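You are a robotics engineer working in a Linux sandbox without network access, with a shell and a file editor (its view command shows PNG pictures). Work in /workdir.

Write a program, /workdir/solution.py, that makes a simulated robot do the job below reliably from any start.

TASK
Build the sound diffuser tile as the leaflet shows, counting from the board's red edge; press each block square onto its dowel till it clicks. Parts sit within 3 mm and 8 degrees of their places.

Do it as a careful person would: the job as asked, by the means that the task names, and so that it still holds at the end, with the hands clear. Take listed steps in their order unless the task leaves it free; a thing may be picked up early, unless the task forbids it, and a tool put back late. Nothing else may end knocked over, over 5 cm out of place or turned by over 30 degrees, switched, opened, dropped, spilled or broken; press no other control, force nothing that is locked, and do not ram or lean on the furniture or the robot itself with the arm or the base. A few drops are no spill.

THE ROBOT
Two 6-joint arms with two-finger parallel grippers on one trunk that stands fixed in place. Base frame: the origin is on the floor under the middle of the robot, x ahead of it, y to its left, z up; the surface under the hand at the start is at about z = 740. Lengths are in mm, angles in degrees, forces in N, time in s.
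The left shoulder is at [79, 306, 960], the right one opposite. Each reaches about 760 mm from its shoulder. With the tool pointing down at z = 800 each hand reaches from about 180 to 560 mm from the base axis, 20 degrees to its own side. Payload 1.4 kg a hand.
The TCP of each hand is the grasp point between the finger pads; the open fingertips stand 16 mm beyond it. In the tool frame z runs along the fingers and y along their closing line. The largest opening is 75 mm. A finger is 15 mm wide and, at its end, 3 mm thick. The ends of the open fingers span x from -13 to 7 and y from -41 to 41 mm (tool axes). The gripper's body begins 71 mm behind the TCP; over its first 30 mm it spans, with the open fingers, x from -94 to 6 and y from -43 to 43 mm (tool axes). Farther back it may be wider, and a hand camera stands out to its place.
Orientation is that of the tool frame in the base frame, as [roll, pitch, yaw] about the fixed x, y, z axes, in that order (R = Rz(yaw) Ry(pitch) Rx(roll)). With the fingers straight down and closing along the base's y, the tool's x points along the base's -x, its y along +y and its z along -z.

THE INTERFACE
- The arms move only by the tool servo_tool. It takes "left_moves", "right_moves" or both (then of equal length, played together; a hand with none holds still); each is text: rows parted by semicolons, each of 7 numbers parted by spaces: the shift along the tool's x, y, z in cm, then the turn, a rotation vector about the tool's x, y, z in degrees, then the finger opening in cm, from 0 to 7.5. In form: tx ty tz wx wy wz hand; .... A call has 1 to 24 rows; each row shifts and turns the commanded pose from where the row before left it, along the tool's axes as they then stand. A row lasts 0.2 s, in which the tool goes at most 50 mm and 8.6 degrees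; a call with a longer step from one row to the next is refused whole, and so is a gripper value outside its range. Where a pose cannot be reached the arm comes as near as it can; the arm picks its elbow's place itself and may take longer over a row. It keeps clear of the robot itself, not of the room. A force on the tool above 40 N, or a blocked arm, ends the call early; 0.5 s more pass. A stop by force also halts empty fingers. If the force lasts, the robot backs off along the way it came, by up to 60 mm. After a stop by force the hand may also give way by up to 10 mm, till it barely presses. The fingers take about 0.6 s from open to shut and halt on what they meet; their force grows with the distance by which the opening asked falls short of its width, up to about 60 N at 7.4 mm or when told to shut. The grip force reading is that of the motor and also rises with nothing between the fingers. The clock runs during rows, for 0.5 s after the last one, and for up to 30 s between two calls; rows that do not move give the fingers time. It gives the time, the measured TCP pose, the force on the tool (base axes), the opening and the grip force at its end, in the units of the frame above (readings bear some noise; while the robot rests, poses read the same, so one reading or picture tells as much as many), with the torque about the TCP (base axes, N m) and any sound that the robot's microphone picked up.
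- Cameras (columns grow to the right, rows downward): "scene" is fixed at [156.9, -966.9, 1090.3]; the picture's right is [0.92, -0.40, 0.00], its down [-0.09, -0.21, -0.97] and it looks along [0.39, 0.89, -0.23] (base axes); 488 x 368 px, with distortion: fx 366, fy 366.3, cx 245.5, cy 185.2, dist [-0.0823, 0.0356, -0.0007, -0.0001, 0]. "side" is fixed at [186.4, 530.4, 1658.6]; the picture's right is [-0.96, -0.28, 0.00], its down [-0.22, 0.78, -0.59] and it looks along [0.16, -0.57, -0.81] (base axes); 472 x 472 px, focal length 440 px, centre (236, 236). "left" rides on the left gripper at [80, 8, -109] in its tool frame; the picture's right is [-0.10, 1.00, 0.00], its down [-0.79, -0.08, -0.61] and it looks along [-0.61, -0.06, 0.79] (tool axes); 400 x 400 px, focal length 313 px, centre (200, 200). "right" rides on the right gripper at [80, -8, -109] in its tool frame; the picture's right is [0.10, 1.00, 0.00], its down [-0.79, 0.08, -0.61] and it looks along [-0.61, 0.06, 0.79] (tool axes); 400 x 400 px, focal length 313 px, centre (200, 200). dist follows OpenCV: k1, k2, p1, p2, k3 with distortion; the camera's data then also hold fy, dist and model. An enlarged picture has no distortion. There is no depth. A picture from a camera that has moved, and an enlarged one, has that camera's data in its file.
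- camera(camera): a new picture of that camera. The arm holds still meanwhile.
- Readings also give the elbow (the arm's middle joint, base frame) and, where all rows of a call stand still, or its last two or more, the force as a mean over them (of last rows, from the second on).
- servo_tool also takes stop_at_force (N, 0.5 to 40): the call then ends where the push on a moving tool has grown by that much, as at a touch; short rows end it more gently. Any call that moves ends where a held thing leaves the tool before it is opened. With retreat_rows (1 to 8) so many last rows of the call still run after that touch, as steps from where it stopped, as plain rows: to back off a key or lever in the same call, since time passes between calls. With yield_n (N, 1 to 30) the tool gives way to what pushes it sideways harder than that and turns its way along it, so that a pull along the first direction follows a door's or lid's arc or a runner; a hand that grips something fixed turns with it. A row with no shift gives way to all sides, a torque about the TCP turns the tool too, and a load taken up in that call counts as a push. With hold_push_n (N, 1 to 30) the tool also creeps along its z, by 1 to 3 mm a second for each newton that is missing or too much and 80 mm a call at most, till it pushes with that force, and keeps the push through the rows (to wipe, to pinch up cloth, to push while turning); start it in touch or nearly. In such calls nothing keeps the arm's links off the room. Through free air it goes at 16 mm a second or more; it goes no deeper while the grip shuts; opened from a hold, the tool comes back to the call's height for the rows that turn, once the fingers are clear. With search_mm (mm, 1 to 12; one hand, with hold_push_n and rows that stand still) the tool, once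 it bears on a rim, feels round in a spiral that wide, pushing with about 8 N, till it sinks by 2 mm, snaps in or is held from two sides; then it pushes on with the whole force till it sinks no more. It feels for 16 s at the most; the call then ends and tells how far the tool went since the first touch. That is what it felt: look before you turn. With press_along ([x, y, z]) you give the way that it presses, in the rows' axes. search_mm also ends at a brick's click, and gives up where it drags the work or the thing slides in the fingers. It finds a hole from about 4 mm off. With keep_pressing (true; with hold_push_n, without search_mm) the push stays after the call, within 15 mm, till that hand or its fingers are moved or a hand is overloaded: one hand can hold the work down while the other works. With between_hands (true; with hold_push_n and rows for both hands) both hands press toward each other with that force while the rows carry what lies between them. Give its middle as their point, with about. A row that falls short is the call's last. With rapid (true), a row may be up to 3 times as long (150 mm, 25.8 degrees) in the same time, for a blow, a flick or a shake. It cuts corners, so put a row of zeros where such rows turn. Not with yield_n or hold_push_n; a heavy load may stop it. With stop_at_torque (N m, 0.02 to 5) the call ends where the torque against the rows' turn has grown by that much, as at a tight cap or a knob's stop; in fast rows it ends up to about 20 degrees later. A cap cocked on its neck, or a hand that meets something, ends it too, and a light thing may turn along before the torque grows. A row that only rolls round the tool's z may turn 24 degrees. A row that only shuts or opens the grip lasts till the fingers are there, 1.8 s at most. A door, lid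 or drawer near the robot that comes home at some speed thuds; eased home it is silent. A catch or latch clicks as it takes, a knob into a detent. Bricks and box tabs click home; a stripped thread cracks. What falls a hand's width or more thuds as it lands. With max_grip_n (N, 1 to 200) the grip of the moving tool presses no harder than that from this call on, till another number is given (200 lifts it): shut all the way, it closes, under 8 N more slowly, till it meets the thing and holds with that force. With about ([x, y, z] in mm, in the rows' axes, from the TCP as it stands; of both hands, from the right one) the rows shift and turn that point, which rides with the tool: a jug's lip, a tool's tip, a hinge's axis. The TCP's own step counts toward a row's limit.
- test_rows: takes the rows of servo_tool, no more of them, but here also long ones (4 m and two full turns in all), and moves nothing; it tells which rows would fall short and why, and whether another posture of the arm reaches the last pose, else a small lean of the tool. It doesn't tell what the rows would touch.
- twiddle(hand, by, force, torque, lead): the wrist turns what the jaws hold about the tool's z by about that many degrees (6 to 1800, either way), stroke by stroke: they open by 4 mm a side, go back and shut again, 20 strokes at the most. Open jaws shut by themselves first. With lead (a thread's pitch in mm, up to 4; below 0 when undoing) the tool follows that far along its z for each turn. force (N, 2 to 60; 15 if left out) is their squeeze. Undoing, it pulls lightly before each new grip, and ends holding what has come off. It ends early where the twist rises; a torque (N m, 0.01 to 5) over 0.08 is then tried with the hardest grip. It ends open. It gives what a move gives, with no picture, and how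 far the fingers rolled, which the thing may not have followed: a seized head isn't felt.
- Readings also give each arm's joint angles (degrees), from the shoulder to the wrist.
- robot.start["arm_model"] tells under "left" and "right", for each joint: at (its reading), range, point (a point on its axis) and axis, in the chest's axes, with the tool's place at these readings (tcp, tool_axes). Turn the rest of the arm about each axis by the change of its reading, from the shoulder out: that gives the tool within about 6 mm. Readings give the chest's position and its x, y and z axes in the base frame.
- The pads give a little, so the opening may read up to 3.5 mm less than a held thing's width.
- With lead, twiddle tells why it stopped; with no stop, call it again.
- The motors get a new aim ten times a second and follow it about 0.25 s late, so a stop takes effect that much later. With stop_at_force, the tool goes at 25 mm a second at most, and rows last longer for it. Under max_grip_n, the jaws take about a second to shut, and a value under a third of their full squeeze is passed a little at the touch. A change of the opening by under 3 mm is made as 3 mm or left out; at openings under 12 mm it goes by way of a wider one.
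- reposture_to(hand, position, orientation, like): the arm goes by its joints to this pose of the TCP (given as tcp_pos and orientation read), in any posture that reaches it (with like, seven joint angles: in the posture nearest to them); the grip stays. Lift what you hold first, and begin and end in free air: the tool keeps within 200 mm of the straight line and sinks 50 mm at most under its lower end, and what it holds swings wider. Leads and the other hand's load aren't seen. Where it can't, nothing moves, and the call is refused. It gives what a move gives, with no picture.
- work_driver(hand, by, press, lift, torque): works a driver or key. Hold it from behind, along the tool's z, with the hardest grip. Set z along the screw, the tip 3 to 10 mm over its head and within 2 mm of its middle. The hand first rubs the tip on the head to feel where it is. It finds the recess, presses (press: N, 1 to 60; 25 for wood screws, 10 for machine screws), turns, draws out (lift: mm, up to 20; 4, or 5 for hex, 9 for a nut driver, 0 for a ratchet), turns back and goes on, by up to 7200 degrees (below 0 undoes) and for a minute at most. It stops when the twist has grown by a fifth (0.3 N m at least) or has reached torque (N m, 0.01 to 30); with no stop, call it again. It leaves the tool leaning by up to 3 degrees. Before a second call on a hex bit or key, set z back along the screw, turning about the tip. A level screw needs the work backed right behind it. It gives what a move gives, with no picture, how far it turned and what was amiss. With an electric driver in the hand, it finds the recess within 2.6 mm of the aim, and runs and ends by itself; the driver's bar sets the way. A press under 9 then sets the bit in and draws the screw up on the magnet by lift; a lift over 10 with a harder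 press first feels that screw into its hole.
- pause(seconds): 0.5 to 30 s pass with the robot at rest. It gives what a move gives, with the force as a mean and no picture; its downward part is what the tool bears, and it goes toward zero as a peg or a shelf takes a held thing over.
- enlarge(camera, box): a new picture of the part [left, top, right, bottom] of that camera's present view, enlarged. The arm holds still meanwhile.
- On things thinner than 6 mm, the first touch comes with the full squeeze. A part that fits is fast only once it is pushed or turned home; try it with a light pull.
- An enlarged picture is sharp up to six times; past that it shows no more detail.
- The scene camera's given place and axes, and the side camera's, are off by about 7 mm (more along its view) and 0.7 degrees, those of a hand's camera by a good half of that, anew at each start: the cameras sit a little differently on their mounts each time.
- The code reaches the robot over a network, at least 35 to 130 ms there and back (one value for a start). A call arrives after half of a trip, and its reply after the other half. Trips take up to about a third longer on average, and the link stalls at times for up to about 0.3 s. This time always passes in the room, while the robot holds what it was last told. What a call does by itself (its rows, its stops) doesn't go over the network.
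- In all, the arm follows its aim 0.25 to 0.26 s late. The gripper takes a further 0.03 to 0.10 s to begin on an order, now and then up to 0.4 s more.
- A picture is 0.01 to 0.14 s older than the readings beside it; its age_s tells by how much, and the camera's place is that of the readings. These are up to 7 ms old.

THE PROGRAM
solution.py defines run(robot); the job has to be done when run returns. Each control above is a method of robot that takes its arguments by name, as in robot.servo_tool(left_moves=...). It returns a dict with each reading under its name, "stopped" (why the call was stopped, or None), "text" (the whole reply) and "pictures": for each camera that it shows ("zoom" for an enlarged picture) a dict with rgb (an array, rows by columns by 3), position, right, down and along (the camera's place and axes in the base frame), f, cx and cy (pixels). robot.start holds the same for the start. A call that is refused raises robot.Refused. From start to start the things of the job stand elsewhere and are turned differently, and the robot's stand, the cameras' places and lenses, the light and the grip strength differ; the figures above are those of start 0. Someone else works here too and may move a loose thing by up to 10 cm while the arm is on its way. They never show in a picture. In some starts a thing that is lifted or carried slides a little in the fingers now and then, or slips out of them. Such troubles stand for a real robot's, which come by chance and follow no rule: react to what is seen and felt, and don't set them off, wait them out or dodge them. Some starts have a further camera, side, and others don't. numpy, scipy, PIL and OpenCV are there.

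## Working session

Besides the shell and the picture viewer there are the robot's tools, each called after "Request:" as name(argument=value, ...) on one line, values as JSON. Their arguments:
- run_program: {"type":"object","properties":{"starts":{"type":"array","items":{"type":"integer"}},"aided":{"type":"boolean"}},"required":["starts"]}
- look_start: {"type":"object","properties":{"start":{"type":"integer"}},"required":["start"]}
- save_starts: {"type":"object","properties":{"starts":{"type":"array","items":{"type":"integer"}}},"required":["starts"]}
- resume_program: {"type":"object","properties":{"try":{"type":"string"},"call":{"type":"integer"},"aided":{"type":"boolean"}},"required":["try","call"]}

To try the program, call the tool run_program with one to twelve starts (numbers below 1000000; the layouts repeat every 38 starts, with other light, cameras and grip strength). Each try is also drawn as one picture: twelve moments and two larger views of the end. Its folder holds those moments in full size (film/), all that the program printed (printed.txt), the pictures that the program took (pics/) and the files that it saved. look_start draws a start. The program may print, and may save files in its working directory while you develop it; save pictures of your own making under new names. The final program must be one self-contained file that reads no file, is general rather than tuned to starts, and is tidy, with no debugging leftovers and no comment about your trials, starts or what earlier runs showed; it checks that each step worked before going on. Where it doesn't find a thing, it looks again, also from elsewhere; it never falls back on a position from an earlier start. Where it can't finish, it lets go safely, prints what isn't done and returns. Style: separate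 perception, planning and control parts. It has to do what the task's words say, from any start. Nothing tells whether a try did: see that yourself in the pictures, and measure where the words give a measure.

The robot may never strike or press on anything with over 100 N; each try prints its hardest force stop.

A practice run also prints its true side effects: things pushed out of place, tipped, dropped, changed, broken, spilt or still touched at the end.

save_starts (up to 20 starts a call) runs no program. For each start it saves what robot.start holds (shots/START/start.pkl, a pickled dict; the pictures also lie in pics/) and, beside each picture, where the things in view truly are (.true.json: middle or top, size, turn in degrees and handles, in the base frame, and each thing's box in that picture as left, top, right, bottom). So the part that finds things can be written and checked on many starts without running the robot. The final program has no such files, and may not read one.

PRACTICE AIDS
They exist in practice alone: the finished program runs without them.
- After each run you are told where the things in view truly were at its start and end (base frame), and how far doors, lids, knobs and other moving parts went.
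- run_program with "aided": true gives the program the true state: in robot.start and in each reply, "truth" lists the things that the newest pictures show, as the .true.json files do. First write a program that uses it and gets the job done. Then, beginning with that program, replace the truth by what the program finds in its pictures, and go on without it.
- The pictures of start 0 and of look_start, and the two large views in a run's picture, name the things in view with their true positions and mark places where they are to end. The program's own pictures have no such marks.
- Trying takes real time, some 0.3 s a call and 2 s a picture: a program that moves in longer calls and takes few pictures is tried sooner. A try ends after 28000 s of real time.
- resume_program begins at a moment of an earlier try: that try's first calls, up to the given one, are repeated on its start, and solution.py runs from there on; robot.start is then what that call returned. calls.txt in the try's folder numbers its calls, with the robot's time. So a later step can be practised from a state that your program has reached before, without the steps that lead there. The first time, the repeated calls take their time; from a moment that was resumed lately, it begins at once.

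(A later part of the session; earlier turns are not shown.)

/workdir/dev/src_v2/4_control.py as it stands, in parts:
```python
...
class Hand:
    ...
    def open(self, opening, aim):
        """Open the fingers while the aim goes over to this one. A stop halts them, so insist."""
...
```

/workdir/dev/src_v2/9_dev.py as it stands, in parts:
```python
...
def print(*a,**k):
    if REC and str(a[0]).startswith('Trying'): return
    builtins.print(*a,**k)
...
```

Request:
run_program(starts=[900001,900004,900007,900010,900013,900016,900019,900022,900025,900028,900031,900034], aided=false)

```text
start 900001: the program ran to its end; ended at 1115 s after 558 calls; force stops 0; side effects: none; picture: runs/042_start900001/film.png
truly, at the start (base frame, mm): dowel board middle [510.0, -122.0, 756.0], turned -88.0 degrees; purple block middle [525.0, 128.0, 780.0], turned -110.0 degrees; beige block middle [352.0, 48.0, 755.0], turned 105.0 degrees; grey block middle [509.0, -403.0, 792.0], turned -162.0 degrees; orange block middle [393.0, -407.0, 767.0], turned -125.0 degrees; beige block middle [501.0, -324.0, 755.0], turned -161.0 degrees; grey block middle [410.0, 106.0, 792.0], turned 2.0 degrees; orange block middle [428.0, 166.0, 767.0], turned -13.0 degrees; purple block middle [433.0, -283.0, 780.0], turned -52.0 degrees; orange block middle [364.0, -80.0, 767.0], turned 155.0 degrees; purple block middle [578.0, 58.0, 780.0], turned 87.0 degrees; beige block middle [363.0, -252.0, 755.0], turned 63.0 degrees; grey block middle [581.0, -415.0, 792.0], turned 26.0 degrees; orange block middle [576.0, -338.0, 767.0], turned -44.0 degrees; beige block middle [501.0, 48.0, 755.0], turned 121.0 degrees; grey block middle [622.0, 138.0, 792.0],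 turned -150.0 degrees
truly, at the end (base frame, mm): dowel board middle [510.0, -123.0, 756.0], turned -87.0 degrees; purple block middle [532.0, -182.0, 800.0], turned -88.0 degrees; beige block middle [492.0, -183.0, 775.0], turned -178.0 degrees; grey block middle [447.0, -65.0, 813.0], turned -88.0 degrees; orange block middle [572.0, -180.0, 788.0], turned 2.0 degrees; beige block middle [451.0, -145.0, 775.0], turned -88.0 degrees; grey block middle [570.0, -140.0, 813.0], turned 2.0 degrees; orange block middle [487.0, -64.0, 788.0], turned 92.0 degrees; purple block middle [567.0, -60.0, 800.0], turned 2.0 degrees; orange block middle [530.0, -142.0, 788.0], turned -178.0 degrees; purple block middle [491.0, -143.0, 800.0], turned -178.0 degrees; beige block middle [569.0, -100.0, 775.0], turned 92.0 degrees; grey block middle [529.0, -102.0, 813.0], turned 1.0 degrees; orange block middle [449.0, -105.0, 788.0], turned 92.0 degrees; beige block middle [527.0, -62.0, 775.0], turned -177.0 degrees; grey block middle [452.0, -185.0, 813.0], turned 92.0 degrees
The tile is built: every block clicked onto its dowel.

start 900004: the program ran to its end; ended at 976 s after 515 calls; force stops 0; side effects: none; picture: runs/042_start900004/film.png
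truly, at the start (base frame, mm): dowel board middle [465.0, -40.0, 756.0], turned -90.0 degrees; purple block middle [446.0, 240.0, 780.0], turned 126.0 degrees; beige block middle [385.0, 104.0, 755.0], turned 126.0 degrees; grey block middle [521.0, -205.0, 792.0], turned 143.0 degrees; orange block middle [418.0, -293.0, 767.0], turned 109.0 degrees; beige block middle [316.0, 36.0, 755.0], turned -75.0 degrees; grey block middle [474.0, 121.0, 792.0], turned -154.0 degrees; orange block middle [362.0, 214.0, 767.0], turned -166.0 degrees; purple block middle [588.0, -309.0, 780.0], turned 112.0 degrees; orange block middle [313.0, -29.0, 767.0], turned 87.0 degrees; purple block middle [310.0, 118.0, 780.0], turned 36.0 degrees; beige block middle [511.0, -277.0, 755.0], turned -2.0 degrees; grey block middle [347.0, -317.0, 792.0], turned -16.0 degrees; orange block middle [317.0, -213.0, 767.0], turned -34.0 degrees; beige block middle [396.0, -204.0, 755.0], turned -35.0 degrees; grey block middle [639.0, 234.0, 792.0], turned -14.0 degrees
truly, at the end (base frame, mm): dowel board middle [465.0, -41.0, 756.0], turned -90.0 degrees; purple block middle [525.0, 19.0, 800.0], turned 89.0 degrees; beige block middle [445.0, -101.0, 775.0], turned 180.0 degrees; grey block middle [525.0, -61.0, 813.0], turned -180.0 degrees; orange block middle [485.0, -61.0, 788.0], turned 180.0 degrees; beige block middle [485.0, 19.0, 775.0], turned -90.0 degrees; grey block middle [405.0, 19.0, 813.0], turned 180.0 degrees; orange block middle [405.0, -21.0, 788.0], turned 89.0 degrees; purple block middle [445.0, -61.0, 800.0], turned 90.0 degrees; orange block middle [525.0, -101.0, 788.0], turned 180.0 degrees; purple block middle [485.0, -101.0, 800.0], turned -90.0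 degrees; beige block middle [405.0, -61.0, 775.0], turned 180.0 degrees; grey block middle [405.0, -101.0, 813.0], turned 90.0 degrees; orange block middle [445.0, 19.0, 788.0], turned -90.0 degrees; beige block middle [525.0, -21.0, 775.0], turned 0.0 degrees; grey block middle [485.0, -21.0, 813.0], turned 1.0 degrees
Trying again: the orange block isn't where it was.
The tile is built: every block clicked onto its dowel.

start 900007: the program ran to its end; ended at 1037 s after 552 calls; force stops 0; side effects: none; picture: runs/042_start900007/film.png
truly, at the start (base frame, mm): dowel board middle [465.0, -140.0, 756.0], turned -90.0 degrees; purple block middle [608.0, 127.0, 780.0], turned 16.0 degrees; beige block middle [355.0, 18.0, 755.0], turned 96.0 degrees; grey block middle [321.0, -158.0, 792.0], turned -17.0 degrees; orange block middle [405.0, -429.0, 767.0], turned 144.0 degrees; beige block middle [313.0, -278.0, 755.0], turned -1.0 degrees; grey block middle [525.0, 106.0, 792.0], turned -106.0 degrees; orange block middle [457.0, 129.0, 767.0], turned -31.0 degrees; purple block middle [355.0, -356.0, 780.0], turned -163.0 degrees; orange block middle [321.0, 85.0, 767.0], turned -61.0 degrees; purple block middle [317.0, 184.0, 780.0], turned 72.0 degrees; beige block middle [437.0, -322.0, 755.0], turned -112.0 degrees; grey block middle [634.0, -429.0, 792.0], turned 11.0 degrees; orange block middle [547.0, -389.0, 767.0], turned -167.0 degrees; beige block middle [528.0, 27.0, 755.0], turned -36.0 degrees; grey block middle [454.0, 37.0, 792.0], turned -151.0 degrees
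truly, at the end (base frame, mm): dowel board middle [464.0, -141.0, 756.0], turned -90.0 degrees; purple block middle [444.0, -161.0, 800.0], turned -90.0 degrees; beige block middle [484.0, -81.0, 775.0], turned 90.0 degrees; grey block middle [484.0, -121.0, 813.0], turned 91.0 degrees; orange block middle [484.0, -161.0, 788.0], turned 179.0 degrees; beige block middle [444.0, -201.0, 775.0], turned 0.0 degrees; grey block middle [404.0, -81.0, 813.0], turned -90.0 degrees; orange block middle [404.0, -121.0, 788.0], turned -91.0 degrees; purple block middle [484.0, -201.0, 800.0], turned -180.0 degrees; orange block middle [524.0, -200.0, 788.0], turned 0.0 degrees; purple block middle [524.0, -80.0, 800.0], turned 90.0 degrees; beige block middle [524.0, -120.0, 775.0], turned -90.0 degrees; grey block middle [404.0, -201.0, 813.0], turned 90.0 degrees; orange block middle [444.0, -81.0, 788.0], turned -90.0 degrees; beige block middle [404.0, -161.0, 775.0], turned 0.0 degrees; grey block middle [524.0, -160.0, 813.0], turned -180.0 degrees
The tile is built: every block clicked onto its dowel.

start 900010: the program ran to its end; ended at 1045 s after 543 calls; force stops 0; side effects: none; picture: runs/042_start900010/film.png
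truly, at the start (base frame, mm): dowel board middle [465.0, -140.0, 756.0], turned -90.0 degrees; purple block middle [346.0, 74.0, 780.0], turned -73.0 degrees; beige block middle [317.0, -1.0, 755.0], turned 122.0 degrees; grey block middle [547.0, -400.0, 792.0], turned 77.0 degrees; orange block middle [312.0, -213.0, 767.0], turned -18.0 degrees; beige block middle [522.0, -292.0, 755.0], turned -66.0 degrees; grey block middle [487.0, 34.0, 792.0], turned -170.0 degrees; orange block middle [440.0, 119.0, 767.0], turned -119.0 degrees; purple block middle [293.0, -290.0, 780.0], turned 86.0 degrees; orange block middle [408.0, 8.0, 767.0], turned -76.0 degrees; purple block middle [512.0, 138.0, 780.0], turned -61.0 degrees; beige block middle [338.0, -389.0, 755.0], turned 146.0 degrees; grey block middle [482.0, -419.0, 792.0], turned -13.0 degrees; orange block middle [419.0, -322.0, 767.0], turned 30.0 degrees; beige block middle [318.0, -101.0, 755.0], turned -31.0 degrees; grey block middle [584.0, 139.0, 792.0], turned -140.0 degrees
truly, at the end (base frame, mm): dowel board middle [465.0, -141.0, 756.0], turned -90.0 degrees; purple block middle [525.0, -81.0, 800.0], turned -90.0 degrees; beige block middle [405.0, -161.0, 775.0], turned -91.0 degrees; grey block middle [485.0, -121.0, 813.0], turned -179.0 degrees; orange block middle [525.0, -201.0, 788.0], turned 0.0 degrees; beige block middle [445.0, -201.0, 775.0], turned 0.0 degrees; grey block middle [405.0, -201.0, 813.0], turned -89.0 degrees; orange block middle [405.0, -121.0, 788.0], turned -90.0 degrees; purple block middle [485.0, -201.0, 800.0], turned 90.0 degrees; orange block middle [445.0, -81.0, 788.0], turned 180.0 degrees; purple block middle [445.0, -161.0, 800.0], turned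 0.0 degrees; beige block middle [525.0, -121.0, 775.0], turned 180.0 degrees; grey block middle [525.0, -161.0, 813.0], turned 0.0 degrees; orange block middle [485.0, -161.0, 788.0], turned 180.0 degrees; beige block middle [485.0, -81.0, 775.0], turned 0.0 degrees; grey block middle [405.0, -81.0, 813.0], turned -180.0 degrees
Trying again: the orange block isn't where it was.
The tile is built: every block clicked onto its dowel.

start 900013: the program ran to its end; ended at 1085 s after 554 calls; force stops 0; side effects: none; picture: runs/042_start900013/film.png
truly, at the start (base frame, mm): dowel board middle [465.0, -40.0, 756.0], turned -90.0 degrees; purple block middle [376.0, 249.0, 780.0], turned 20.0 degrees; beige block middle [305.0, 37.0, 755.0], turned -18.0 degrees; grey block middle [414.0, -264.0, 792.0], turned -35.0 degrees; orange block middle [320.0, -80.0, 767.0], turned 127.0 degrees; beige block middle [432.0, 109.0, 755.0], turned 45.0 degrees; grey block middle [355.0, 157.0, 792.0], turned 9.0 degrees; orange block middle [311.0, 243.0, 767.0], turned 76.0 degrees; purple block middle [319.0, -221.0, 780.0], turned 49.0 degrees; orange block middle [497.0, 182.0, 767.0], turned -57.0 degrees; purple block middle [427.0, 178.0, 780.0], turned 88.0 degrees; beige block middle [519.0, -205.0, 755.0], turned 78.0 degrees; grey block middle [503.0, -271.0, 792.0], turned 2.0 degrees; orange block middle [337.0, -305.0, 767.0], turned 83.0 degrees; beige block middle [518.0, 107.0, 755.0], turned -138.0 degrees; grey block middle [567.0, 176.0, 792.0], turned 1.0 degrees
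truly, at the end (base frame, mm): dowel board middle [464.0, -40.0, 756.0], turned -90.0 degrees; purple block middle [444.0, -60.0, 800.0], turned 180.0 degrees; beige block middle [524.0, -20.0, 775.0], turned -91.0 degrees; grey block middle [484.0, -20.0, 813.0], turned -1.0 degrees; orange block middle [524.0, -100.0, 788.0], turned 90.0 degrees; beige block middle [404.0, -60.0, 775.0], turned -1.0 degrees; grey block middle [524.0, -60.0, 813.0], turned -90.0 degrees; orange block middle [444.0, 20.0, 788.0], turned 89.0 degrees; purple block middle [484.0, -100.0, 800.0], turned -1.0 degrees; orange block middle [404.0, -20.0, 788.0], turned 179.0 degrees; purple block middle [524.0, 20.0, 800.0], turned 90.0 degrees; beige block middle [444.0, -100.0, 775.0], turned -1.0 degrees; grey block middle [404.0, -100.0, 813.0], turned -1.0 degrees; orange block middle [484.0, -60.0, 788.0], turned -89.0 degrees; beige block middle [484.0, 20.0, 775.0], turned 89.0 degrees; grey block middle [404.0, 20.0, 813.0], turned -90.0 degrees
The tile is built: every block clicked onto its dowel.

start 900016: the program ran to its end; ended at 1028 s after 532 calls; force stops 0; side effects: none; picture: runs/042_start900016/film.png
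truly, at the start (base frame, mm): dowel board middle [416.0, -138.0, 756.0], turned -91.0 degrees; purple block middle [360.0, 11.0, 780.0], turned -35.0 degrees; beige block middle [268.0, -61.0, 755.0], turned -155.0 degrees; grey block middle [518.0, -396.0, 792.0], turned -133.0 degrees; orange block middle [287.0, -374.0, 767.0], turned 119.0 degrees; beige block middle [670.0, -410.0, 755.0], turned 160.0 degrees; grey block middle [408.0, 163.0, 792.0], turned -9.0 degrees; orange block middle [265.0, 5.0, 767.0], turned 69.0 degrees; purple block middle [432.0, -415.0, 780.0], turned 52.0 degrees; orange block middle [416.0, 82.0, 767.0], turned 70.0 degrees; purple block middle [495.0, 59.0, 780.0], turned -115.0 degrees; beige block middle [330.0, -307.0, 755.0], turned 110.0 degrees; grey block middle [442.0, -323.0, 792.0], turned 103.0 degrees; orange block middle [359.0, -436.0, 767.0], turned 63.0 degrees; beige block middle [429.0, 21.0, 755.0], turned -84.0 degrees; grey block middle [507.0, 146.0, 792.0], turned 1.0 degrees
truly, at the end (base frame, mm): dowel board middle [415.0, -138.0, 756.0], turned -91.0 degrees; purple block middle [435.0, -198.0, 800.0], turned -91.0 degrees; beige block middle [436.0, -78.0, 775.0], turned -1.0 degrees; grey block middle [435.0, -118.0, 813.0], turned -90.0 degrees; orange block middle [475.0, -199.0, 788.0], turned -90.0 degrees; beige block middle [355.0, -158.0, 775.0], turned -90.0 degrees; grey block middle [355.0, -198.0, 813.0], turned 0.0 degrees; orange block middle [396.0, -78.0, 788.0], turned 179.0 degrees; purple block middle [476.0, -79.0, 800.0], turned 89.0 degrees; orange block middle [355.0, -118.0, 788.0], turned 89.0 degrees; purple block middle [395.0, -158.0, 800.0], turned -180.0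 degrees; beige block middle [475.0, -119.0, 775.0], turned 179.0 degrees; grey block middle [475.0, -159.0, 813.0], turned 90.0 degrees; orange block middle [435.0, -158.0, 788.0], turned -91.0 degrees; beige block middle [395.0, -198.0, 775.0], turned -1.0 degrees; grey block middle [356.0, -78.0, 813.0], turned 0.0 degrees
The tile is built: every block clicked onto its dowel.

start 900019: the program ran to its end; ended at 1022 s after 528 calls; force stops 0; side effects: none; picture: runs/042_start900019/film.png
truly, at the start (base frame, mm): dowel board middle [406.0, -30.0, 756.0], turned -91.0 degrees; purple block middle [456.0, 243.0, 780.0], turned 104.0 degrees; beige block middle [262.0, -40.0, 755.0], turned -31.0 degrees; grey block middle [382.0, -318.0, 792.0], turned -110.0 degrees; orange block middle [301.0, -235.0, 767.0], turned -88.0 degrees; beige block middle [393.0, -216.0, 755.0], turned 10.0 degrees; grey block middle [330.0, 126.0, 792.0], turned 10.0 degrees; orange block middle [261.0, 42.0, 767.0], turned -151.0 degrees; purple block middle [499.0, -191.0, 780.0], turned -106.0 degrees; orange block middle [494.0, 168.0, 767.0], turned -45.0 degrees; purple block middle [319.0, 195.0, 780.0], turned -104.0 degrees; beige block middle [300.0, -326.0, 755.0], turned -80.0 degrees; grey block middle [458.0, -286.0, 792.0], turned 92.0 degrees; orange block middle [572.0, -336.0, 767.0], turned -4.0 degrees; beige block middle [393.0, 125.0, 755.0], turned -151.0 degrees; grey block middle [610.0, 239.0, 792.0], turned -149.0 degrees
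truly, at the end (base frame, mm): dowel board middle [405.0, -30.0, 756.0], turned -91.0 degrees; purple block middle [385.0, -49.0, 800.0], turned 179.0 degrees; beige block middle [466.0, -11.0, 775.0], turned 88.0 degrees; grey block middle [465.0, -51.0, 813.0], turned 179.0 degrees; orange block middle [425.0, -50.0, 788.0], turned -92.0 degrees; beige block middle [427.0, 30.0, 775.0], turned -1.0 degrees; grey block middle [347.0, 31.0, 813.0], turned -92.0 degrees; orange block middle [464.0, -91.0, 788.0], turned 179.0 degrees; purple block middle [424.0, -90.0, 800.0], turned -91.0 degrees; orange block middle [387.0, 31.0, 788.0], turned -1.0 degrees; purple block middle [467.0, 29.0, 800.0], turned 89.0 degrees; beige block middle [384.0, -89.0, 775.0], turned -91.0 degrees; grey block middle [426.0, -10.0, 813.0], turned 88.0 degrees; orange block middle [346.0, -9.0, 788.0], turned 88.0 degrees; beige block middle [345.0, -49.0, 775.0], turned 88.0 degrees; grey block middle [344.0, -89.0, 813.0], turned 88.0 degrees
The tile is built: every block clicked onto its dowel.

start 900022: the program ran to its end; ended at 1003 s after 510 calls; force stops 0; side effects: none; picture: runs/042_start900022/film.png
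truly, at the start (base frame, mm): dowel board middle [447.0, 51.0, 756.0], turned -89.0 degrees; purple block middle [301.0, 206.0, 780.0], turned 14.0 degrees; beige block middle [367.0, 270.0, 755.0], turned 44.0 degrees; grey block middle [433.0, -217.0, 792.0], turned -170.0 degrees; orange block middle [420.0, -126.0, 767.0], turned 158.0 degrees; beige block middle [529.0, -92.0, 755.0], turned -165.0 degrees; grey block middle [533.0, 288.0, 792.0], turned -38.0 degrees; orange block middle [448.0, 315.0, 767.0], turned 62.0 degrees; purple block middle [342.0, -138.0, 780.0], turned 129.0 degrees; orange block middle [381.0, 342.0, 767.0], turned -8.0 degrees; purple block middle [556.0, 360.0, 780.0], turned 2.0 degrees; beige block middle [297.0, -19.0, 755.0], turned 52.0 degrees; grey block middle [560.0, -210.0, 792.0], turned -30.0 degrees; orange block middle [299.0, 62.0, 767.0], turned 64.0 degrees; beige block middle [449.0, 207.0, 755.0], turned -46.0 degrees; grey block middle [664.0, 363.0, 792.0], turned 109.0 degrees
truly, at the end (base frame, mm): dowel board middle [446.0, 51.0, 756.0], turned -89.0 degrees; purple block middle [505.0, 112.0, 800.0], turned -89.0 degrees; beige block middle [465.0, 111.0, 775.0], turned -179.0 degrees; grey block middle [388.0, -10.0, 813.0], turned -179.0 degrees; orange block middle [467.0, 31.0, 788.0], turned -179.0 degrees; beige block middle [387.0, 30.0, 775.0], turned -89.0 degrees; grey block middle [507.0, 32.0, 813.0], turned -88.0 degrees; orange block middle [386.0, 70.0, 788.0], turned -89.0 degrees; purple block middle [468.0, -9.0, 800.0], turned -179.0 degrees; orange block middle [425.0, 110.0, 788.0], turned 1.0 degrees; purple block middle [427.0, 31.0, 800.0], turned 1.0 degrees; beige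 block middle [428.0, -9.0, 775.0], turned 91.0 degrees; grey block middle [385.0, 110.0, 813.0], turned -89.0 degrees; orange block middle [508.0, -8.0, 788.0], turned 1.0 degrees; beige block middle [506.0, 72.0, 775.0], turned -89.0 degrees; grey block middle [466.0, 71.0, 813.0], turned 0.0 degrees
Trying again: the beige block isn't where it was.
The tile is built: every block clicked onto its dowel.

start 900025: the program ran to its end; ended at 880 s after 464 calls; force stops 0; side effects: df purple on the floor; picture: runs/042_start900025/film.png
truly, at the start (base frame, mm): dowel board middle [470.0, -119.0, 756.0], turned -88.0 degrees; purple block middle [324.0, -43.0, 780.0], turned -149.0 degrees; beige block middle [348.0, -261.0, 755.0], turned 88.0 degrees; grey block middle [378.0, -461.0, 792.0], turned 21.0 degrees; orange block middle [303.0, -433.0, 767.0], turned 99.0 degrees; beige block middle [384.0, -370.0, 755.0], turned 130.0 degrees; grey block middle [305.0, 126.0, 792.0], turned -150.0 degrees; orange block middle [490.0, 139.0, 767.0], turned 131.0 degrees; purple block middle [446.0, -316.0, 780.0], turned 91.0 degrees; orange block middle [406.0, 63.0, 767.0], turned -95.0 degrees; purple block middle [477.0, 54.0, 780.0], turned -145.0 degrees; beige block middle [292.0, -329.0, 755.0], turned 88.0 degrees; grey block middle [524.0, -407.0, 792.0], turned -128.0 degrees; orange block middle [535.0, -315.0, 767.0], turned 137.0 degrees; beige block middle [375.0, 123.0, 755.0], turned 107.0 degrees; grey block middle [613.0, 142.0, 792.0], turned 147.0 degrees
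truly, at the end (base frame, mm): dowel board middle [470.0, -120.0, 756.0], turned -87.0 degrees; purple block middle [284.0, 73.0, 19.0], turned 173.0 degrees; beige block middle [529.0, -97.0, 775.0], turned -177.0 degrees; grey block middle [378.0, -461.0, 792.0], turned 21.0 degrees; orange block middle [409.0, -103.0, 788.0], turned -88.0 degrees; beige block middle [453.0, -181.0, 775.0], turned -177.0 degrees; grey block middle [302.0, -302.0, 792.0], turned 90.0 degrees; orange block middle [447.0, -61.0, 788.0], turned 93.0 degrees; purple block middle [493.0, -179.0, 800.0], turned 93.0 degrees; orange block middle [533.0, -177.0, 788.0], turned 3.0 degrees; purple block middle [527.0, -57.0, 800.0], turned -177.0 degrees; beige block middle [487.0, -59.0, 775.0], turned -88.0 degrees; grey block middle [524.0, -407.0, 792.0], turned -128.0 degrees; orange block middle [491.0, -139.0, 788.0], turned -178.0 degrees; beige block middle [411.0, -143.0, 775.0], turned 2.0 degrees; grey block middle [613.0, 142.0, 792.0], turned 147.0 degrees
Trying again: the beige block isn't where it was.
Trying again: the block slipped from the right hand.
Not finished: no purple block can be brought to the board. Without a block, counting from the red edge: row 1 column 3, row 2 column 2, row 3 column 3, row 4 column 1, row 4 column 4.

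start 900028: the program ran to its end; ended at 1011 s after 512 calls; force stops 0; side effects: none; picture: runs/042_start900028/film.png
truly, at the start (base frame, mm): dowel board middle [481.0, 7.0, 756.0], turned -91.0 degrees; purple block middle [424.0, 182.0, 780.0], turned -144.0 degrees; beige block middle [390.0, 267.0, 755.0], turned 133.0 degrees; grey block middle [323.0, -156.0, 792.0], turned 21.0 degrees; orange block middle [452.0, -234.0, 767.0], turned -131.0 degrees; beige block middle [537.0, -225.0, 755.0], turned 49.0 degrees; grey block middle [312.0, 294.0, 792.0], turned -67.0 degrees; orange block middle [488.0, 310.0, 767.0], turned 41.0 degrees; purple block middle [372.0, -286.0, 780.0], turned -168.0 degrees; orange block middle [525.0, 150.0, 767.0], turned 164.0 degrees; purple block middle [328.0, 67.0, 780.0], turned -122.0 degrees; beige block middle [307.0, -218.0, 755.0], turned -170.0 degrees; grey block middle [416.0, -155.0, 792.0], turned -22.0 degrees; orange block middle [711.0, -256.0, 767.0], turned -127.0 degrees; beige block middle [492.0, 221.0, 755.0], turned 123.0 degrees; grey block middle [561.0, 264.0, 792.0], turned -122.0 degrees
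truly, at the end (base frame, mm): dowel board middle [480.0, 7.0, 756.0], turned -91.0 degrees; purple block middle [459.0, -13.0, 800.0], turned 179.0 degrees; beige block middle [501.0, 67.0, 775.0], turned 89.0 degrees; grey block middle [500.0, 27.0, 813.0], turned 89.0 degrees; orange block middle [539.0, -54.0, 788.0], turned 179.0 degrees; beige block middle [459.0, -53.0, 775.0], turned 89.0 degrees; grey block middle [419.0, -52.0, 813.0], turned 178.0 degrees; orange block middle [499.0, -13.0, 788.0], turned -1.0 degrees; purple block middle [499.0, -53.0, 800.0], turned -92.0 degrees; orange block middle [461.0, 67.0, 788.0], turned 89.0 degrees; purple block middle [541.0, 66.0, 800.0], turned -1.0 degrees; beige block middle [419.0, -12.0, 775.0], turned -1.0 degrees; grey block middle [539.0, -14.0, 813.0], turned -1.0 degrees; orange block middle [420.0, 28.0, 788.0], turned 178.0 degrees; beige block middle [540.0, 26.0, 775.0], turned 88.0 degrees; grey block middle [421.0, 68.0, 813.0], turned 89.0 degrees
The tile is built: every block clicked onto its dowel.

start 900031: the program ran to its end; ended at 916 s after 477 calls; force stops 0; side effects: none; picture: runs/042_start900031/film.png
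truly, at the start (base frame, mm): dowel board middle [372.0, -84.0, 756.0], turned -89.0 degrees; purple block middle [390.0, 205.0, 780.0], turned 153.0 degrees; beige block middle [223.0, -190.0, 755.0], turned 51.0 degrees; grey block middle [304.0, -280.0, 792.0], turned -87.0 degrees; orange block middle [603.0, -356.0, 767.0], turned -127.0 degrees; beige block middle [422.0, -247.0, 755.0], turned -129.0 degrees; grey block middle [369.0, 125.0, 792.0], turned 155.0 degrees; orange block middle [303.0, 62.0, 767.0], turned -20.0 degrees; purple block middle [415.0, -322.0, 780.0], turned 20.0 degrees; orange block middle [219.0, -13.0, 767.0], turned -50.0 degrees; purple block middle [432.0, 69.0, 780.0], turned -13.0 degrees; beige block middle [213.0, -308.0, 755.0], turned 85.0 degrees; grey block middle [442.0, -414.0, 792.0], turned 116.0 degrees; orange block middle [351.0, -360.0, 767.0], turned 164.0 degrees; beige block middle [490.0, 185.0, 755.0], turned 50.0 degrees; grey block middle [225.0, 161.0, 792.0], turned -30.0 degrees
truly, at the end (base frame, mm): dowel board middle [370.0, -87.0, 756.0], turned -88.0 degrees; purple block middle [428.0, -25.0, 800.0], turned -88.0 degrees; beige block middle [353.0, -148.0, 775.0], turned 92.0 degrees; grey block middle [390.0, -66.0, 813.0], turned 1.0 degrees; orange block middle [310.0, -69.0, 788.0], turned -89.0 degrees; beige block middle [430.0, -65.0, 775.0], turned -88.0 degrees; grey block middle [313.0, -149.0, 813.0], turned 1.0 degrees; orange block middle [433.0, -145.0, 788.0], turned -88.0 degrees; purple block middle [393.0, -146.0, 800.0], turned 92.0 degrees; orange block middle [391.0, -106.0, 788.0], turned 2.0 degrees; purple block middle [351.0, -108.0, 800.0], turned -89.0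 degrees; beige block middle [311.0, -109.0, 775.0], turned -178.0 degrees; grey block middle [308.0, -29.0, 813.0], turned -178.0 degrees; orange block middle [348.0, -28.0, 788.0], turned -88.0 degrees; beige block middle [388.0, -26.0, 775.0], turned 92.0 degrees; grey block middle [431.0, -105.0, 813.0], turned 2.0 degrees
The tile is built: every block clicked onto its dowel.

start 900034: the program ran to its end; ended at 1060 s after 551 calls; force stops 0; side effects: none; picture: runs/042_start900034/film.png
truly, at the start (base frame, mm): dowel board middle [465.0, -140.0, 756.0], turned -90.0 degrees; purple block middle [509.0, 92.0, 780.0], turned -91.0 degrees; beige block middle [416.0, 5.0, 755.0], turned -71.0 degrees; grey block middle [472.0, -329.0, 792.0], turned 44.0 degrees; orange block middle [328.0, -469.0, 767.0], turned 138.0 degrees; beige block middle [616.0, -431.0, 755.0], turned 91.0 degrees; grey block middle [520.0, 29.0, 792.0], turned -111.0 degrees; orange block middle [462.0, 162.0, 767.0], turned -119.0 degrees; purple block middle [324.0, -245.0, 780.0], turned -176.0 degrees; orange block middle [316.0, -127.0, 767.0], turned 126.0 degrees; purple block middle [417.0, 92.0, 780.0], turned 120.0 degrees; beige block middle [362.0, -342.0, 755.0], turned 164.0 degrees; grey block middle [431.0, -407.0, 792.0], turned -160.0 degrees; orange block middle [547.0, -361.0, 767.0], turned 26.0 degrees; beige block middle [650.0, 154.0, 755.0], turned 66.0 degrees; grey block middle [322.0, 33.0, 792.0], turned -29.0 degrees
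truly, at the end (base frame, mm): dowel board middle [464.0, -140.0, 756.0], turned -90.0 degrees; purple block middle [444.0, -160.0, 800.0], turned -90.0 degrees; beige block middle [485.0, -81.0, 775.0], turned 0.0 degrees; grey block middle [524.0, -161.0, 813.0], turned 0.0 degrees; orange block middle [445.0, -80.0, 788.0], turned 89.0 degrees; beige block middle [444.0, -200.0, 775.0], turned 90.0 degrees; grey block middle [405.0, -80.0, 813.0], turned 179.0 degrees; orange block middle [405.0, -120.0, 788.0], turned 180.0 degrees; purple block middle [484.0, -201.0, 800.0], turned 179.0 degrees; orange block middle [524.0, -201.0, 788.0], turned 179.0 degrees; purple block middle [525.0, -81.0, 800.0], turned 180.0 degrees; beige block middle [525.0, -121.0, 775.0], turned -180.0 degrees; grey block middle [485.0, -121.0, 813.0], turned -91.0 degrees; orange block middle [484.0, -161.0, 788.0], turned 179.0 degrees; beige block middle [404.0, -160.0, 775.0], turned -91.0 degrees; grey block middle [404.0, -200.0, 813.0], turned 89.0 degrees
The tile is built: every block clicked onto its dowel.
```

```bash
cd /workdir && ls runs/042_start900025 runs/042_start900025/film; ls runs/042_start900025/pics | grep png | tail -45 | tr '\n' ' '; tail -85 runs/042_start900025/calls.txt | tr '\n' ';'
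```

```text
runs/042_start900025:
calls.txt
film
film.png
pics
printed.txt
solution.py

runs/042_start900025/film:
00_0s.png
01_26s.png
02_65s.png
03_122s.png
04_155s.png
05_202s.png
06_286s.png
07_354s.png
08_442s.png
09_547s.png
10_755s.png
11_880s.png
377_right.png 379_right.png 381_right.png 387_right.png 396_right.png 399_right.png 404_right.png 406_right.png 408_right.png 412_right.png 417_right.png 425_right.png 428_right.png 438_right.png 441_right.png 443_right.png 445_right.png 448_left.png 450_left.png 452_left.png 454_left.png 456_left.png 458_left.png 461_right.png 463_right.png 466_right.png 468_right.png 470_right.png 472_right.png 475_left.png 477_left.png 479_left.png 481_left.png 483_left.png 485_left.png 488_right.png 491_right.png 493_right.png 495_right.png 497_right.png 499_right.png 502_left.png 505_right.png 507_right.png 509_right.png 380 733.9 s camera;381 735.6 s servo_tool;382 737.2 s servo_tool;383 737.3 s camera;384 739.8 s servo_tool;385 742.0 s servo_tool;386 743.7 s servo_tool;387 746.3 s servo_tool;388 747.1 s reposture_to;389 747.9 s servo_tool;390 749.5 s servo_tool;391 750.3 s servo_tool;392 751.9 s servo_tool;393 752.0 s camera;394 754.6 s servo_tool;395 754.7 s camera;396 758.7 s servo_tool;397 758.8 s camera;398 761.4 s servo_tool;399 761.5 s camera;400 767.2 s servo_tool;401 772.1 s servo_tool;402 772.2 s camera;403 774.2 s servo_tool;404 774.2 s camera;405 776.3 s servo_tool;406 776.4 s camera;407 778.3 s servo_tool;408 778.4 s camera;409 780.3 s servo_tool;410 780.4 s camera;411 782.8 s servo_tool;412 782.9 s camera;413 788.1 s servo_tool;414 791.2 s servo_tool;415 791.3 s camera;416 793.3 s servo_tool;417 793.4 s camera;418 795.9 s servo_tool;419 796.0 s camera;420 798.4 s servo_tool;421 798.5 s camera;422 800.6 s servo_tool;423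 800.7 s camera;424 803.3 s servo_tool;425 803.4 s camera;426 812.1 s servo_tool;427 816.2 s servo_tool;428 816.3 s camera;429 818.3 s servo_tool;430 818.4 s camera;431 820.4 s servo_tool;432 820.5 s camera;433 822.6 s servo_tool;434 822.7 s camera;435 824.7 s servo_tool;436 824.8 s camera;437 827.3 s servo_tool;438 827.4 s camera;439 832.2 s servo_tool;440 836.0 s servo_tool;441 836.1 s camera;442 838.1 s servo_tool;443 838.2 s camera;444 840.1 s servo_tool;445 840.2 s camera;446 842.0 s servo_tool;447 842.1 s camera;448 844.0 s servo_tool;449 844.1 s camera;450 846.7 s servo_tool;451 846.8 s camera;452 858.0 s servo_tool;453 862.5 s servo_tool;454 862.6 s camera;455 867.3 s servo_tool;456 870.3 s servo_tool;457 870.6 s camera;458 872.8 s servo_tool;459 872.8 s camera;460 875.2 s servo_tool;461 875.3 s camera;462 876.3 s servo_tool;463 877.1 s servo_tool;464 879.6 s servo_tool;
```

View /workdir/runs/042_start900025/film.png

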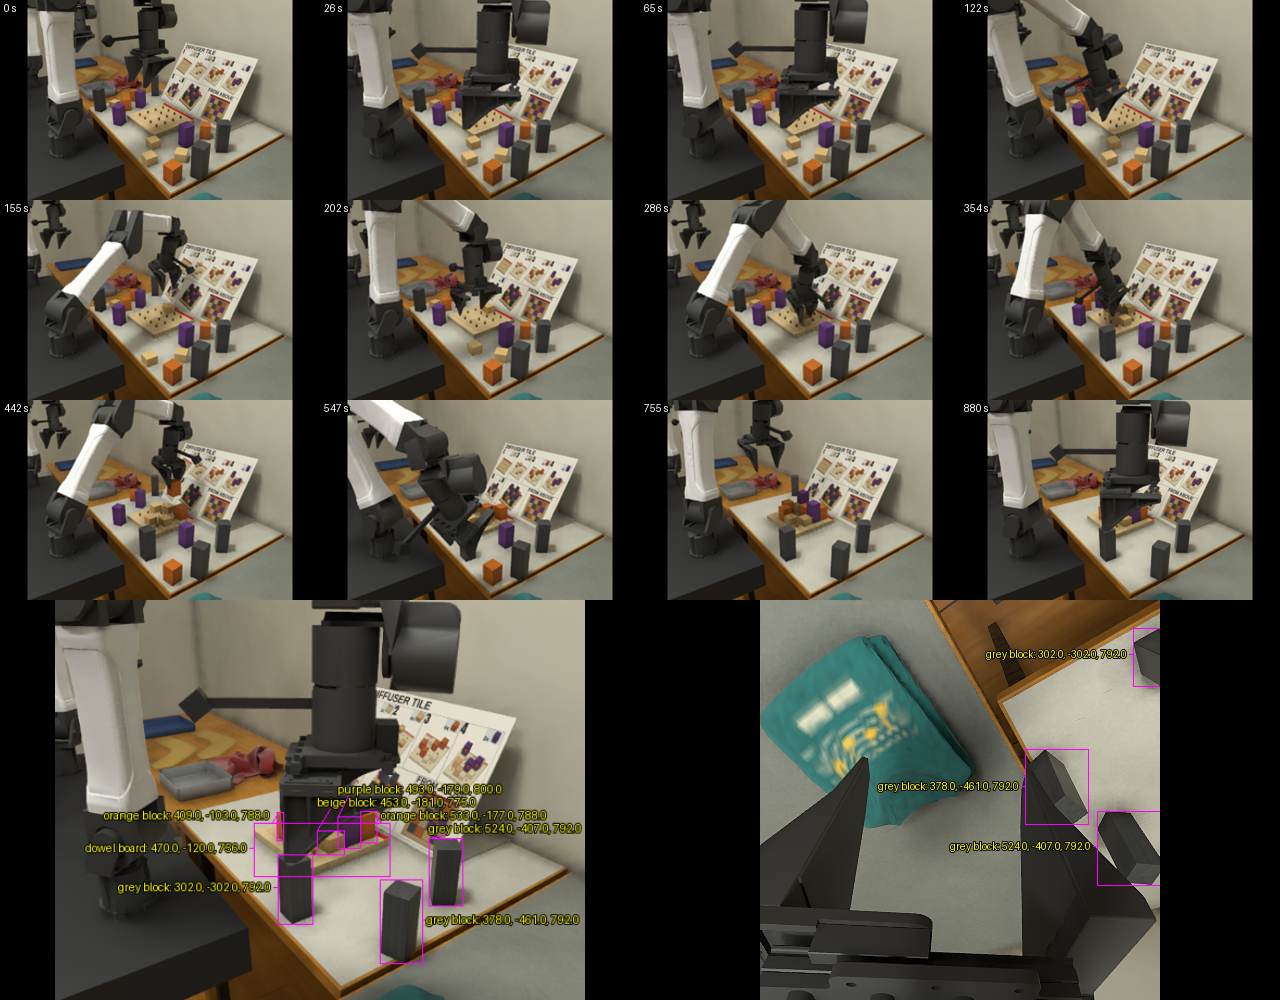

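```bash
mkdir -p /workdir/chk && cd /workdir/chk && cat > check.py <<'E'
import sys, numpy as np
WANT=["pbgo","bgop","o-pb","gobg"]; H=dict(b=30,o=55,p=80,g=105); ORDER="pbgobgopopbgobg"
for line in open(sys.argv[1]):
    name,board,*blocks=[p.split() for p in line.strip().split(';')]
    bx,by,byaw=map(float,board); a=np.radians(byaw); R=np.array([[np.cos(a),-np.sin(a)],[np.sin(a),np.cos(a)]])
    grid=[['-']*4 for _ in range(4)]; off=dz=turn=0
    for k,b in zip(ORDER,blocks):
        x,y,z,yaw=map(float,b); p=R.T@(x-bx,y-by); c=int(round(p[0]/40+1.5)); r=int(round(1.5-p[1]/40)); grid[r][c]=k
        off=max(off,np.hypot(p[0]-(c-1.5)*40,p[1]-(1.5-r)*40)); dz=max(dz,abs(z-760-H[k]/2)); turn=max(turn,abs((yaw-byaw+45)%90-45))
    print(name[0],len(blocks),'pattern',[''.join(g) for g in grid]==WANT,'off %.1f mm, height %.1f mm, turn %.0f deg'%(off,dz,turn))
E
cat > 042.txt <<'E'
900001;510 -123 -87;532 -182 800 -88;492 -183 775 -178;447 -65 813 -88;572 -180 788 2;451 -145 775 -88;570 -140 813 2;487 -64 788 92;567 -60 800 2;530 -142 788 -178;491 -143 800 -178;569 -100 775 92;529 -102 813 1;449 -105 788 92;527 -62 775 -177;452 -185 813 92
900004;465 -41 -90;525 19 800 89;445 -101 775 180;525 -61 813 -180;485 -61 788 180;485 19 775 -90;405 19 813 180;405 -21 788 89;445 -61 800 90;525 -101 788 180;485 -101 800 -90;405 -61 775 180;405 -101 813 90;445 19 788 -90;525 -21 775 0;485 -21 813 1
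900007;464 -141 -90;444 -161 800 -90;484 -81 775 90;484 -121 813 91;484 -161 788 179;444 -201 775 0;404 -81 813 -90;404 -121 788 -91;484 -201 800 -180;524 -200 788 0;524 -80 800 90;524 -120 775 -90;404 -201 813 90;444 -81 788 -90;404 -161 775 0;524 -160 813 -180
900010;465 -141 -90;525 -81 800 -90;405 -161 775 -91;485 -121 813 -179;525 -201 788 0;445 -201 775 0;405 -201 813 -89;405 -121 788 -90;485 -201 800 90;445 -81 788 180;445 -161 800 0;525 -121 775 180;525 -161 813 0;485 -161 788 180;485 -81 775 0;405 -81 813 -180
900013;464 -40 -90;444 -60 800 180;524 -20 775 -91;484 -20 813 -1;524 -100 788 90;404 -60 775 -1;524 -60 813 -90;444 20 788 89;484 -100 800 -1;404 -20 788 179;524 20 800 90;444 -100 775 -1;404 -100 813 -1;484 -60 788 -89;484 20 775 89;404 20 813 -90
900016;415 -138 -91;435 -198 800 -91;436 -78 775 -1;435 -118 813 -90;475 -199 788 -90;355 -158 775 -90;355 -198 813 0;396 -78 788 179;476 -79 800 89;355 -118 788 89;395 -158 800 -180;475 -119 775 179;475 -159 813 90;435 -158 788 -91;395 -198 775 -1;356 -78 813 0
900019;405 -30 -91;385 -49 800 179;466 -11 775 88;465 -51 813 179;425 -50 788 -92;427 30 775 -1;347 31 813 -92;464 -91 788 179;424 -90 800 -91;387 31 788 -1;467 29 800 89;384 -89 775 -91;426 -10 813 88;346 -9 788 88;345 -49 775 88;344 -89 813 88
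900022;446 51 -89;505 112 800 -89;465 111 775 -179;388 -10 813 -179;467 31 788 -179;387 30 775 -89;507 32 813 -88;386 70 788 -89;468 -9 800 -179;425 110 788 1;427 31 800 1;428 -9 775 91;385 110 813 -89;508 -8 788 1;506 72 775 -89;466 71 813 0
900028;480 7 -91;459 -13 800 179;501 67 775 89;500 27 813 89;539 -54 788 179;459 -53 775 89;419 -52 813 178;499 -13 788 -1;499 -53 800 -92;461 67 788 89;541 66 800 -1;419 -12 775 -1;539 -14 813 -1;420 28 788 178;540 26 775 88;421 68 813 89
900031;370 -87 -88;428 -25 800 -88;353 -148 775 92;390 -66 813 1;310 -69 788 -89;430 -65 775 -88;313 -149 813 1;433 -145 788 -88;393 -146 800 92;391 -106 788 2;351 -108 800 -89;311 -109 775 -178;308 -29 813 -178;348 -28 788 -88;388 -26 775 92;431 -105 813 2
900034;464 -140 -90;444 -160 800 -90;485 -81 775 0;524 -161 813 0;445 -80 788 89;444 -200 775 90;405 -80 813 179;405 -120 788 180;484 -201 800 179;524 -201 788 179;525 -81 800 180;525 -121 775 -180;485 -121 813 -91;484 -161 788 179;404 -160 775 -91;404 -200 813 89
E
python3 check.py 042.txt
```

```text
900001 15 pattern True off 1.6 mm, height 0.5 mm, turn 2 deg
900004 15 pattern True off 0.0 mm, height 0.5 mm, turn 1 deg
900007 15 pattern True off 1.0 mm, height 0.5 mm, turn 1 deg
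900010 15 pattern True off 0.0 mm, height 0.5 mm, turn 1 deg
900013 15 pattern True off 0.0 mm, height 0.5 mm, turn 1 deg
900016 15 pattern True off 1.5 mm, height 0.5 mm, turn 1 deg
900019 15 pattern True off 1.2 mm, height 0.5 mm, turn 1 deg
900022 15 pattern True off 1.0 mm, height 0.5 mm, turn 1 deg
900028 15 pattern True off 0.7 mm, height 0.5 mm, turn 1 deg
900031 15 pattern True off 1.0 mm, height 0.5 mm, turn 1 deg
900034 15 pattern True off 1.4 mm, height 0.5 mm, turn 1 deg
```

View /workdir/runs/042_start900001/film.png

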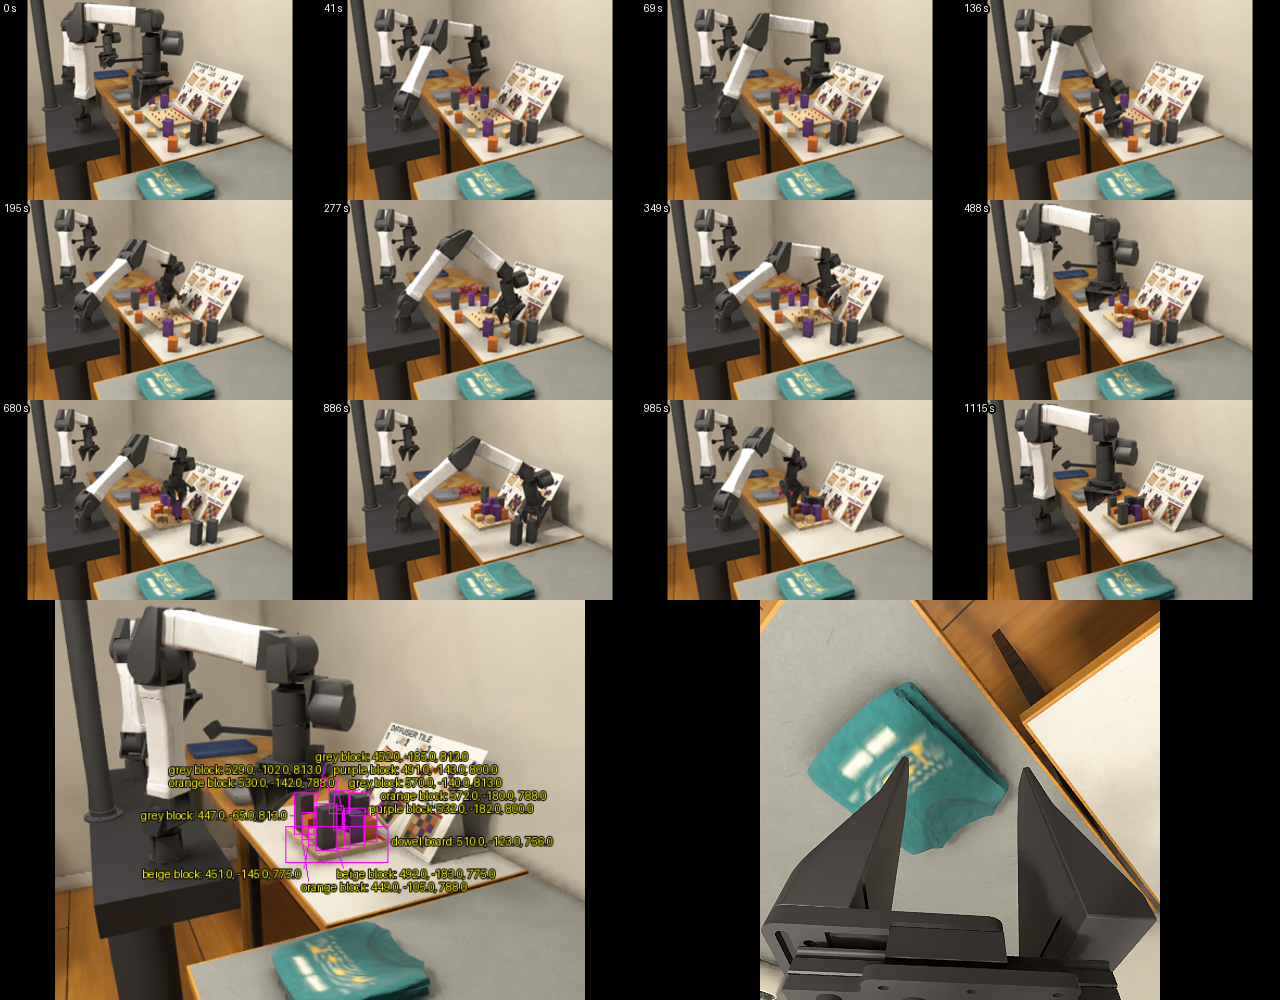

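```bash
cd /workdir && python3 - <<'E'
import glob,cv2,numpy as np
fs=sorted(f for f in glob.glob('runs/042_start900001/pics/*.png') if 'left' in f or 'right' in f)
sel=[fs[12],fs[25],fs[-2],fs[-1]]; print(sel)
cv2.imwrite('view/a.png',np.hstack([cv2.resize(cv2.imread(f),(400,400))[::-1,::-1] for f in sel]))
E
```

```text
['runs/042_start900001/pics/037_right.png', 'runs/042_start900001/pics/069_left.png', 'runs/042_start900001/pics/596_right.png', 'runs/042_start900001/pics/607_left.png']
```

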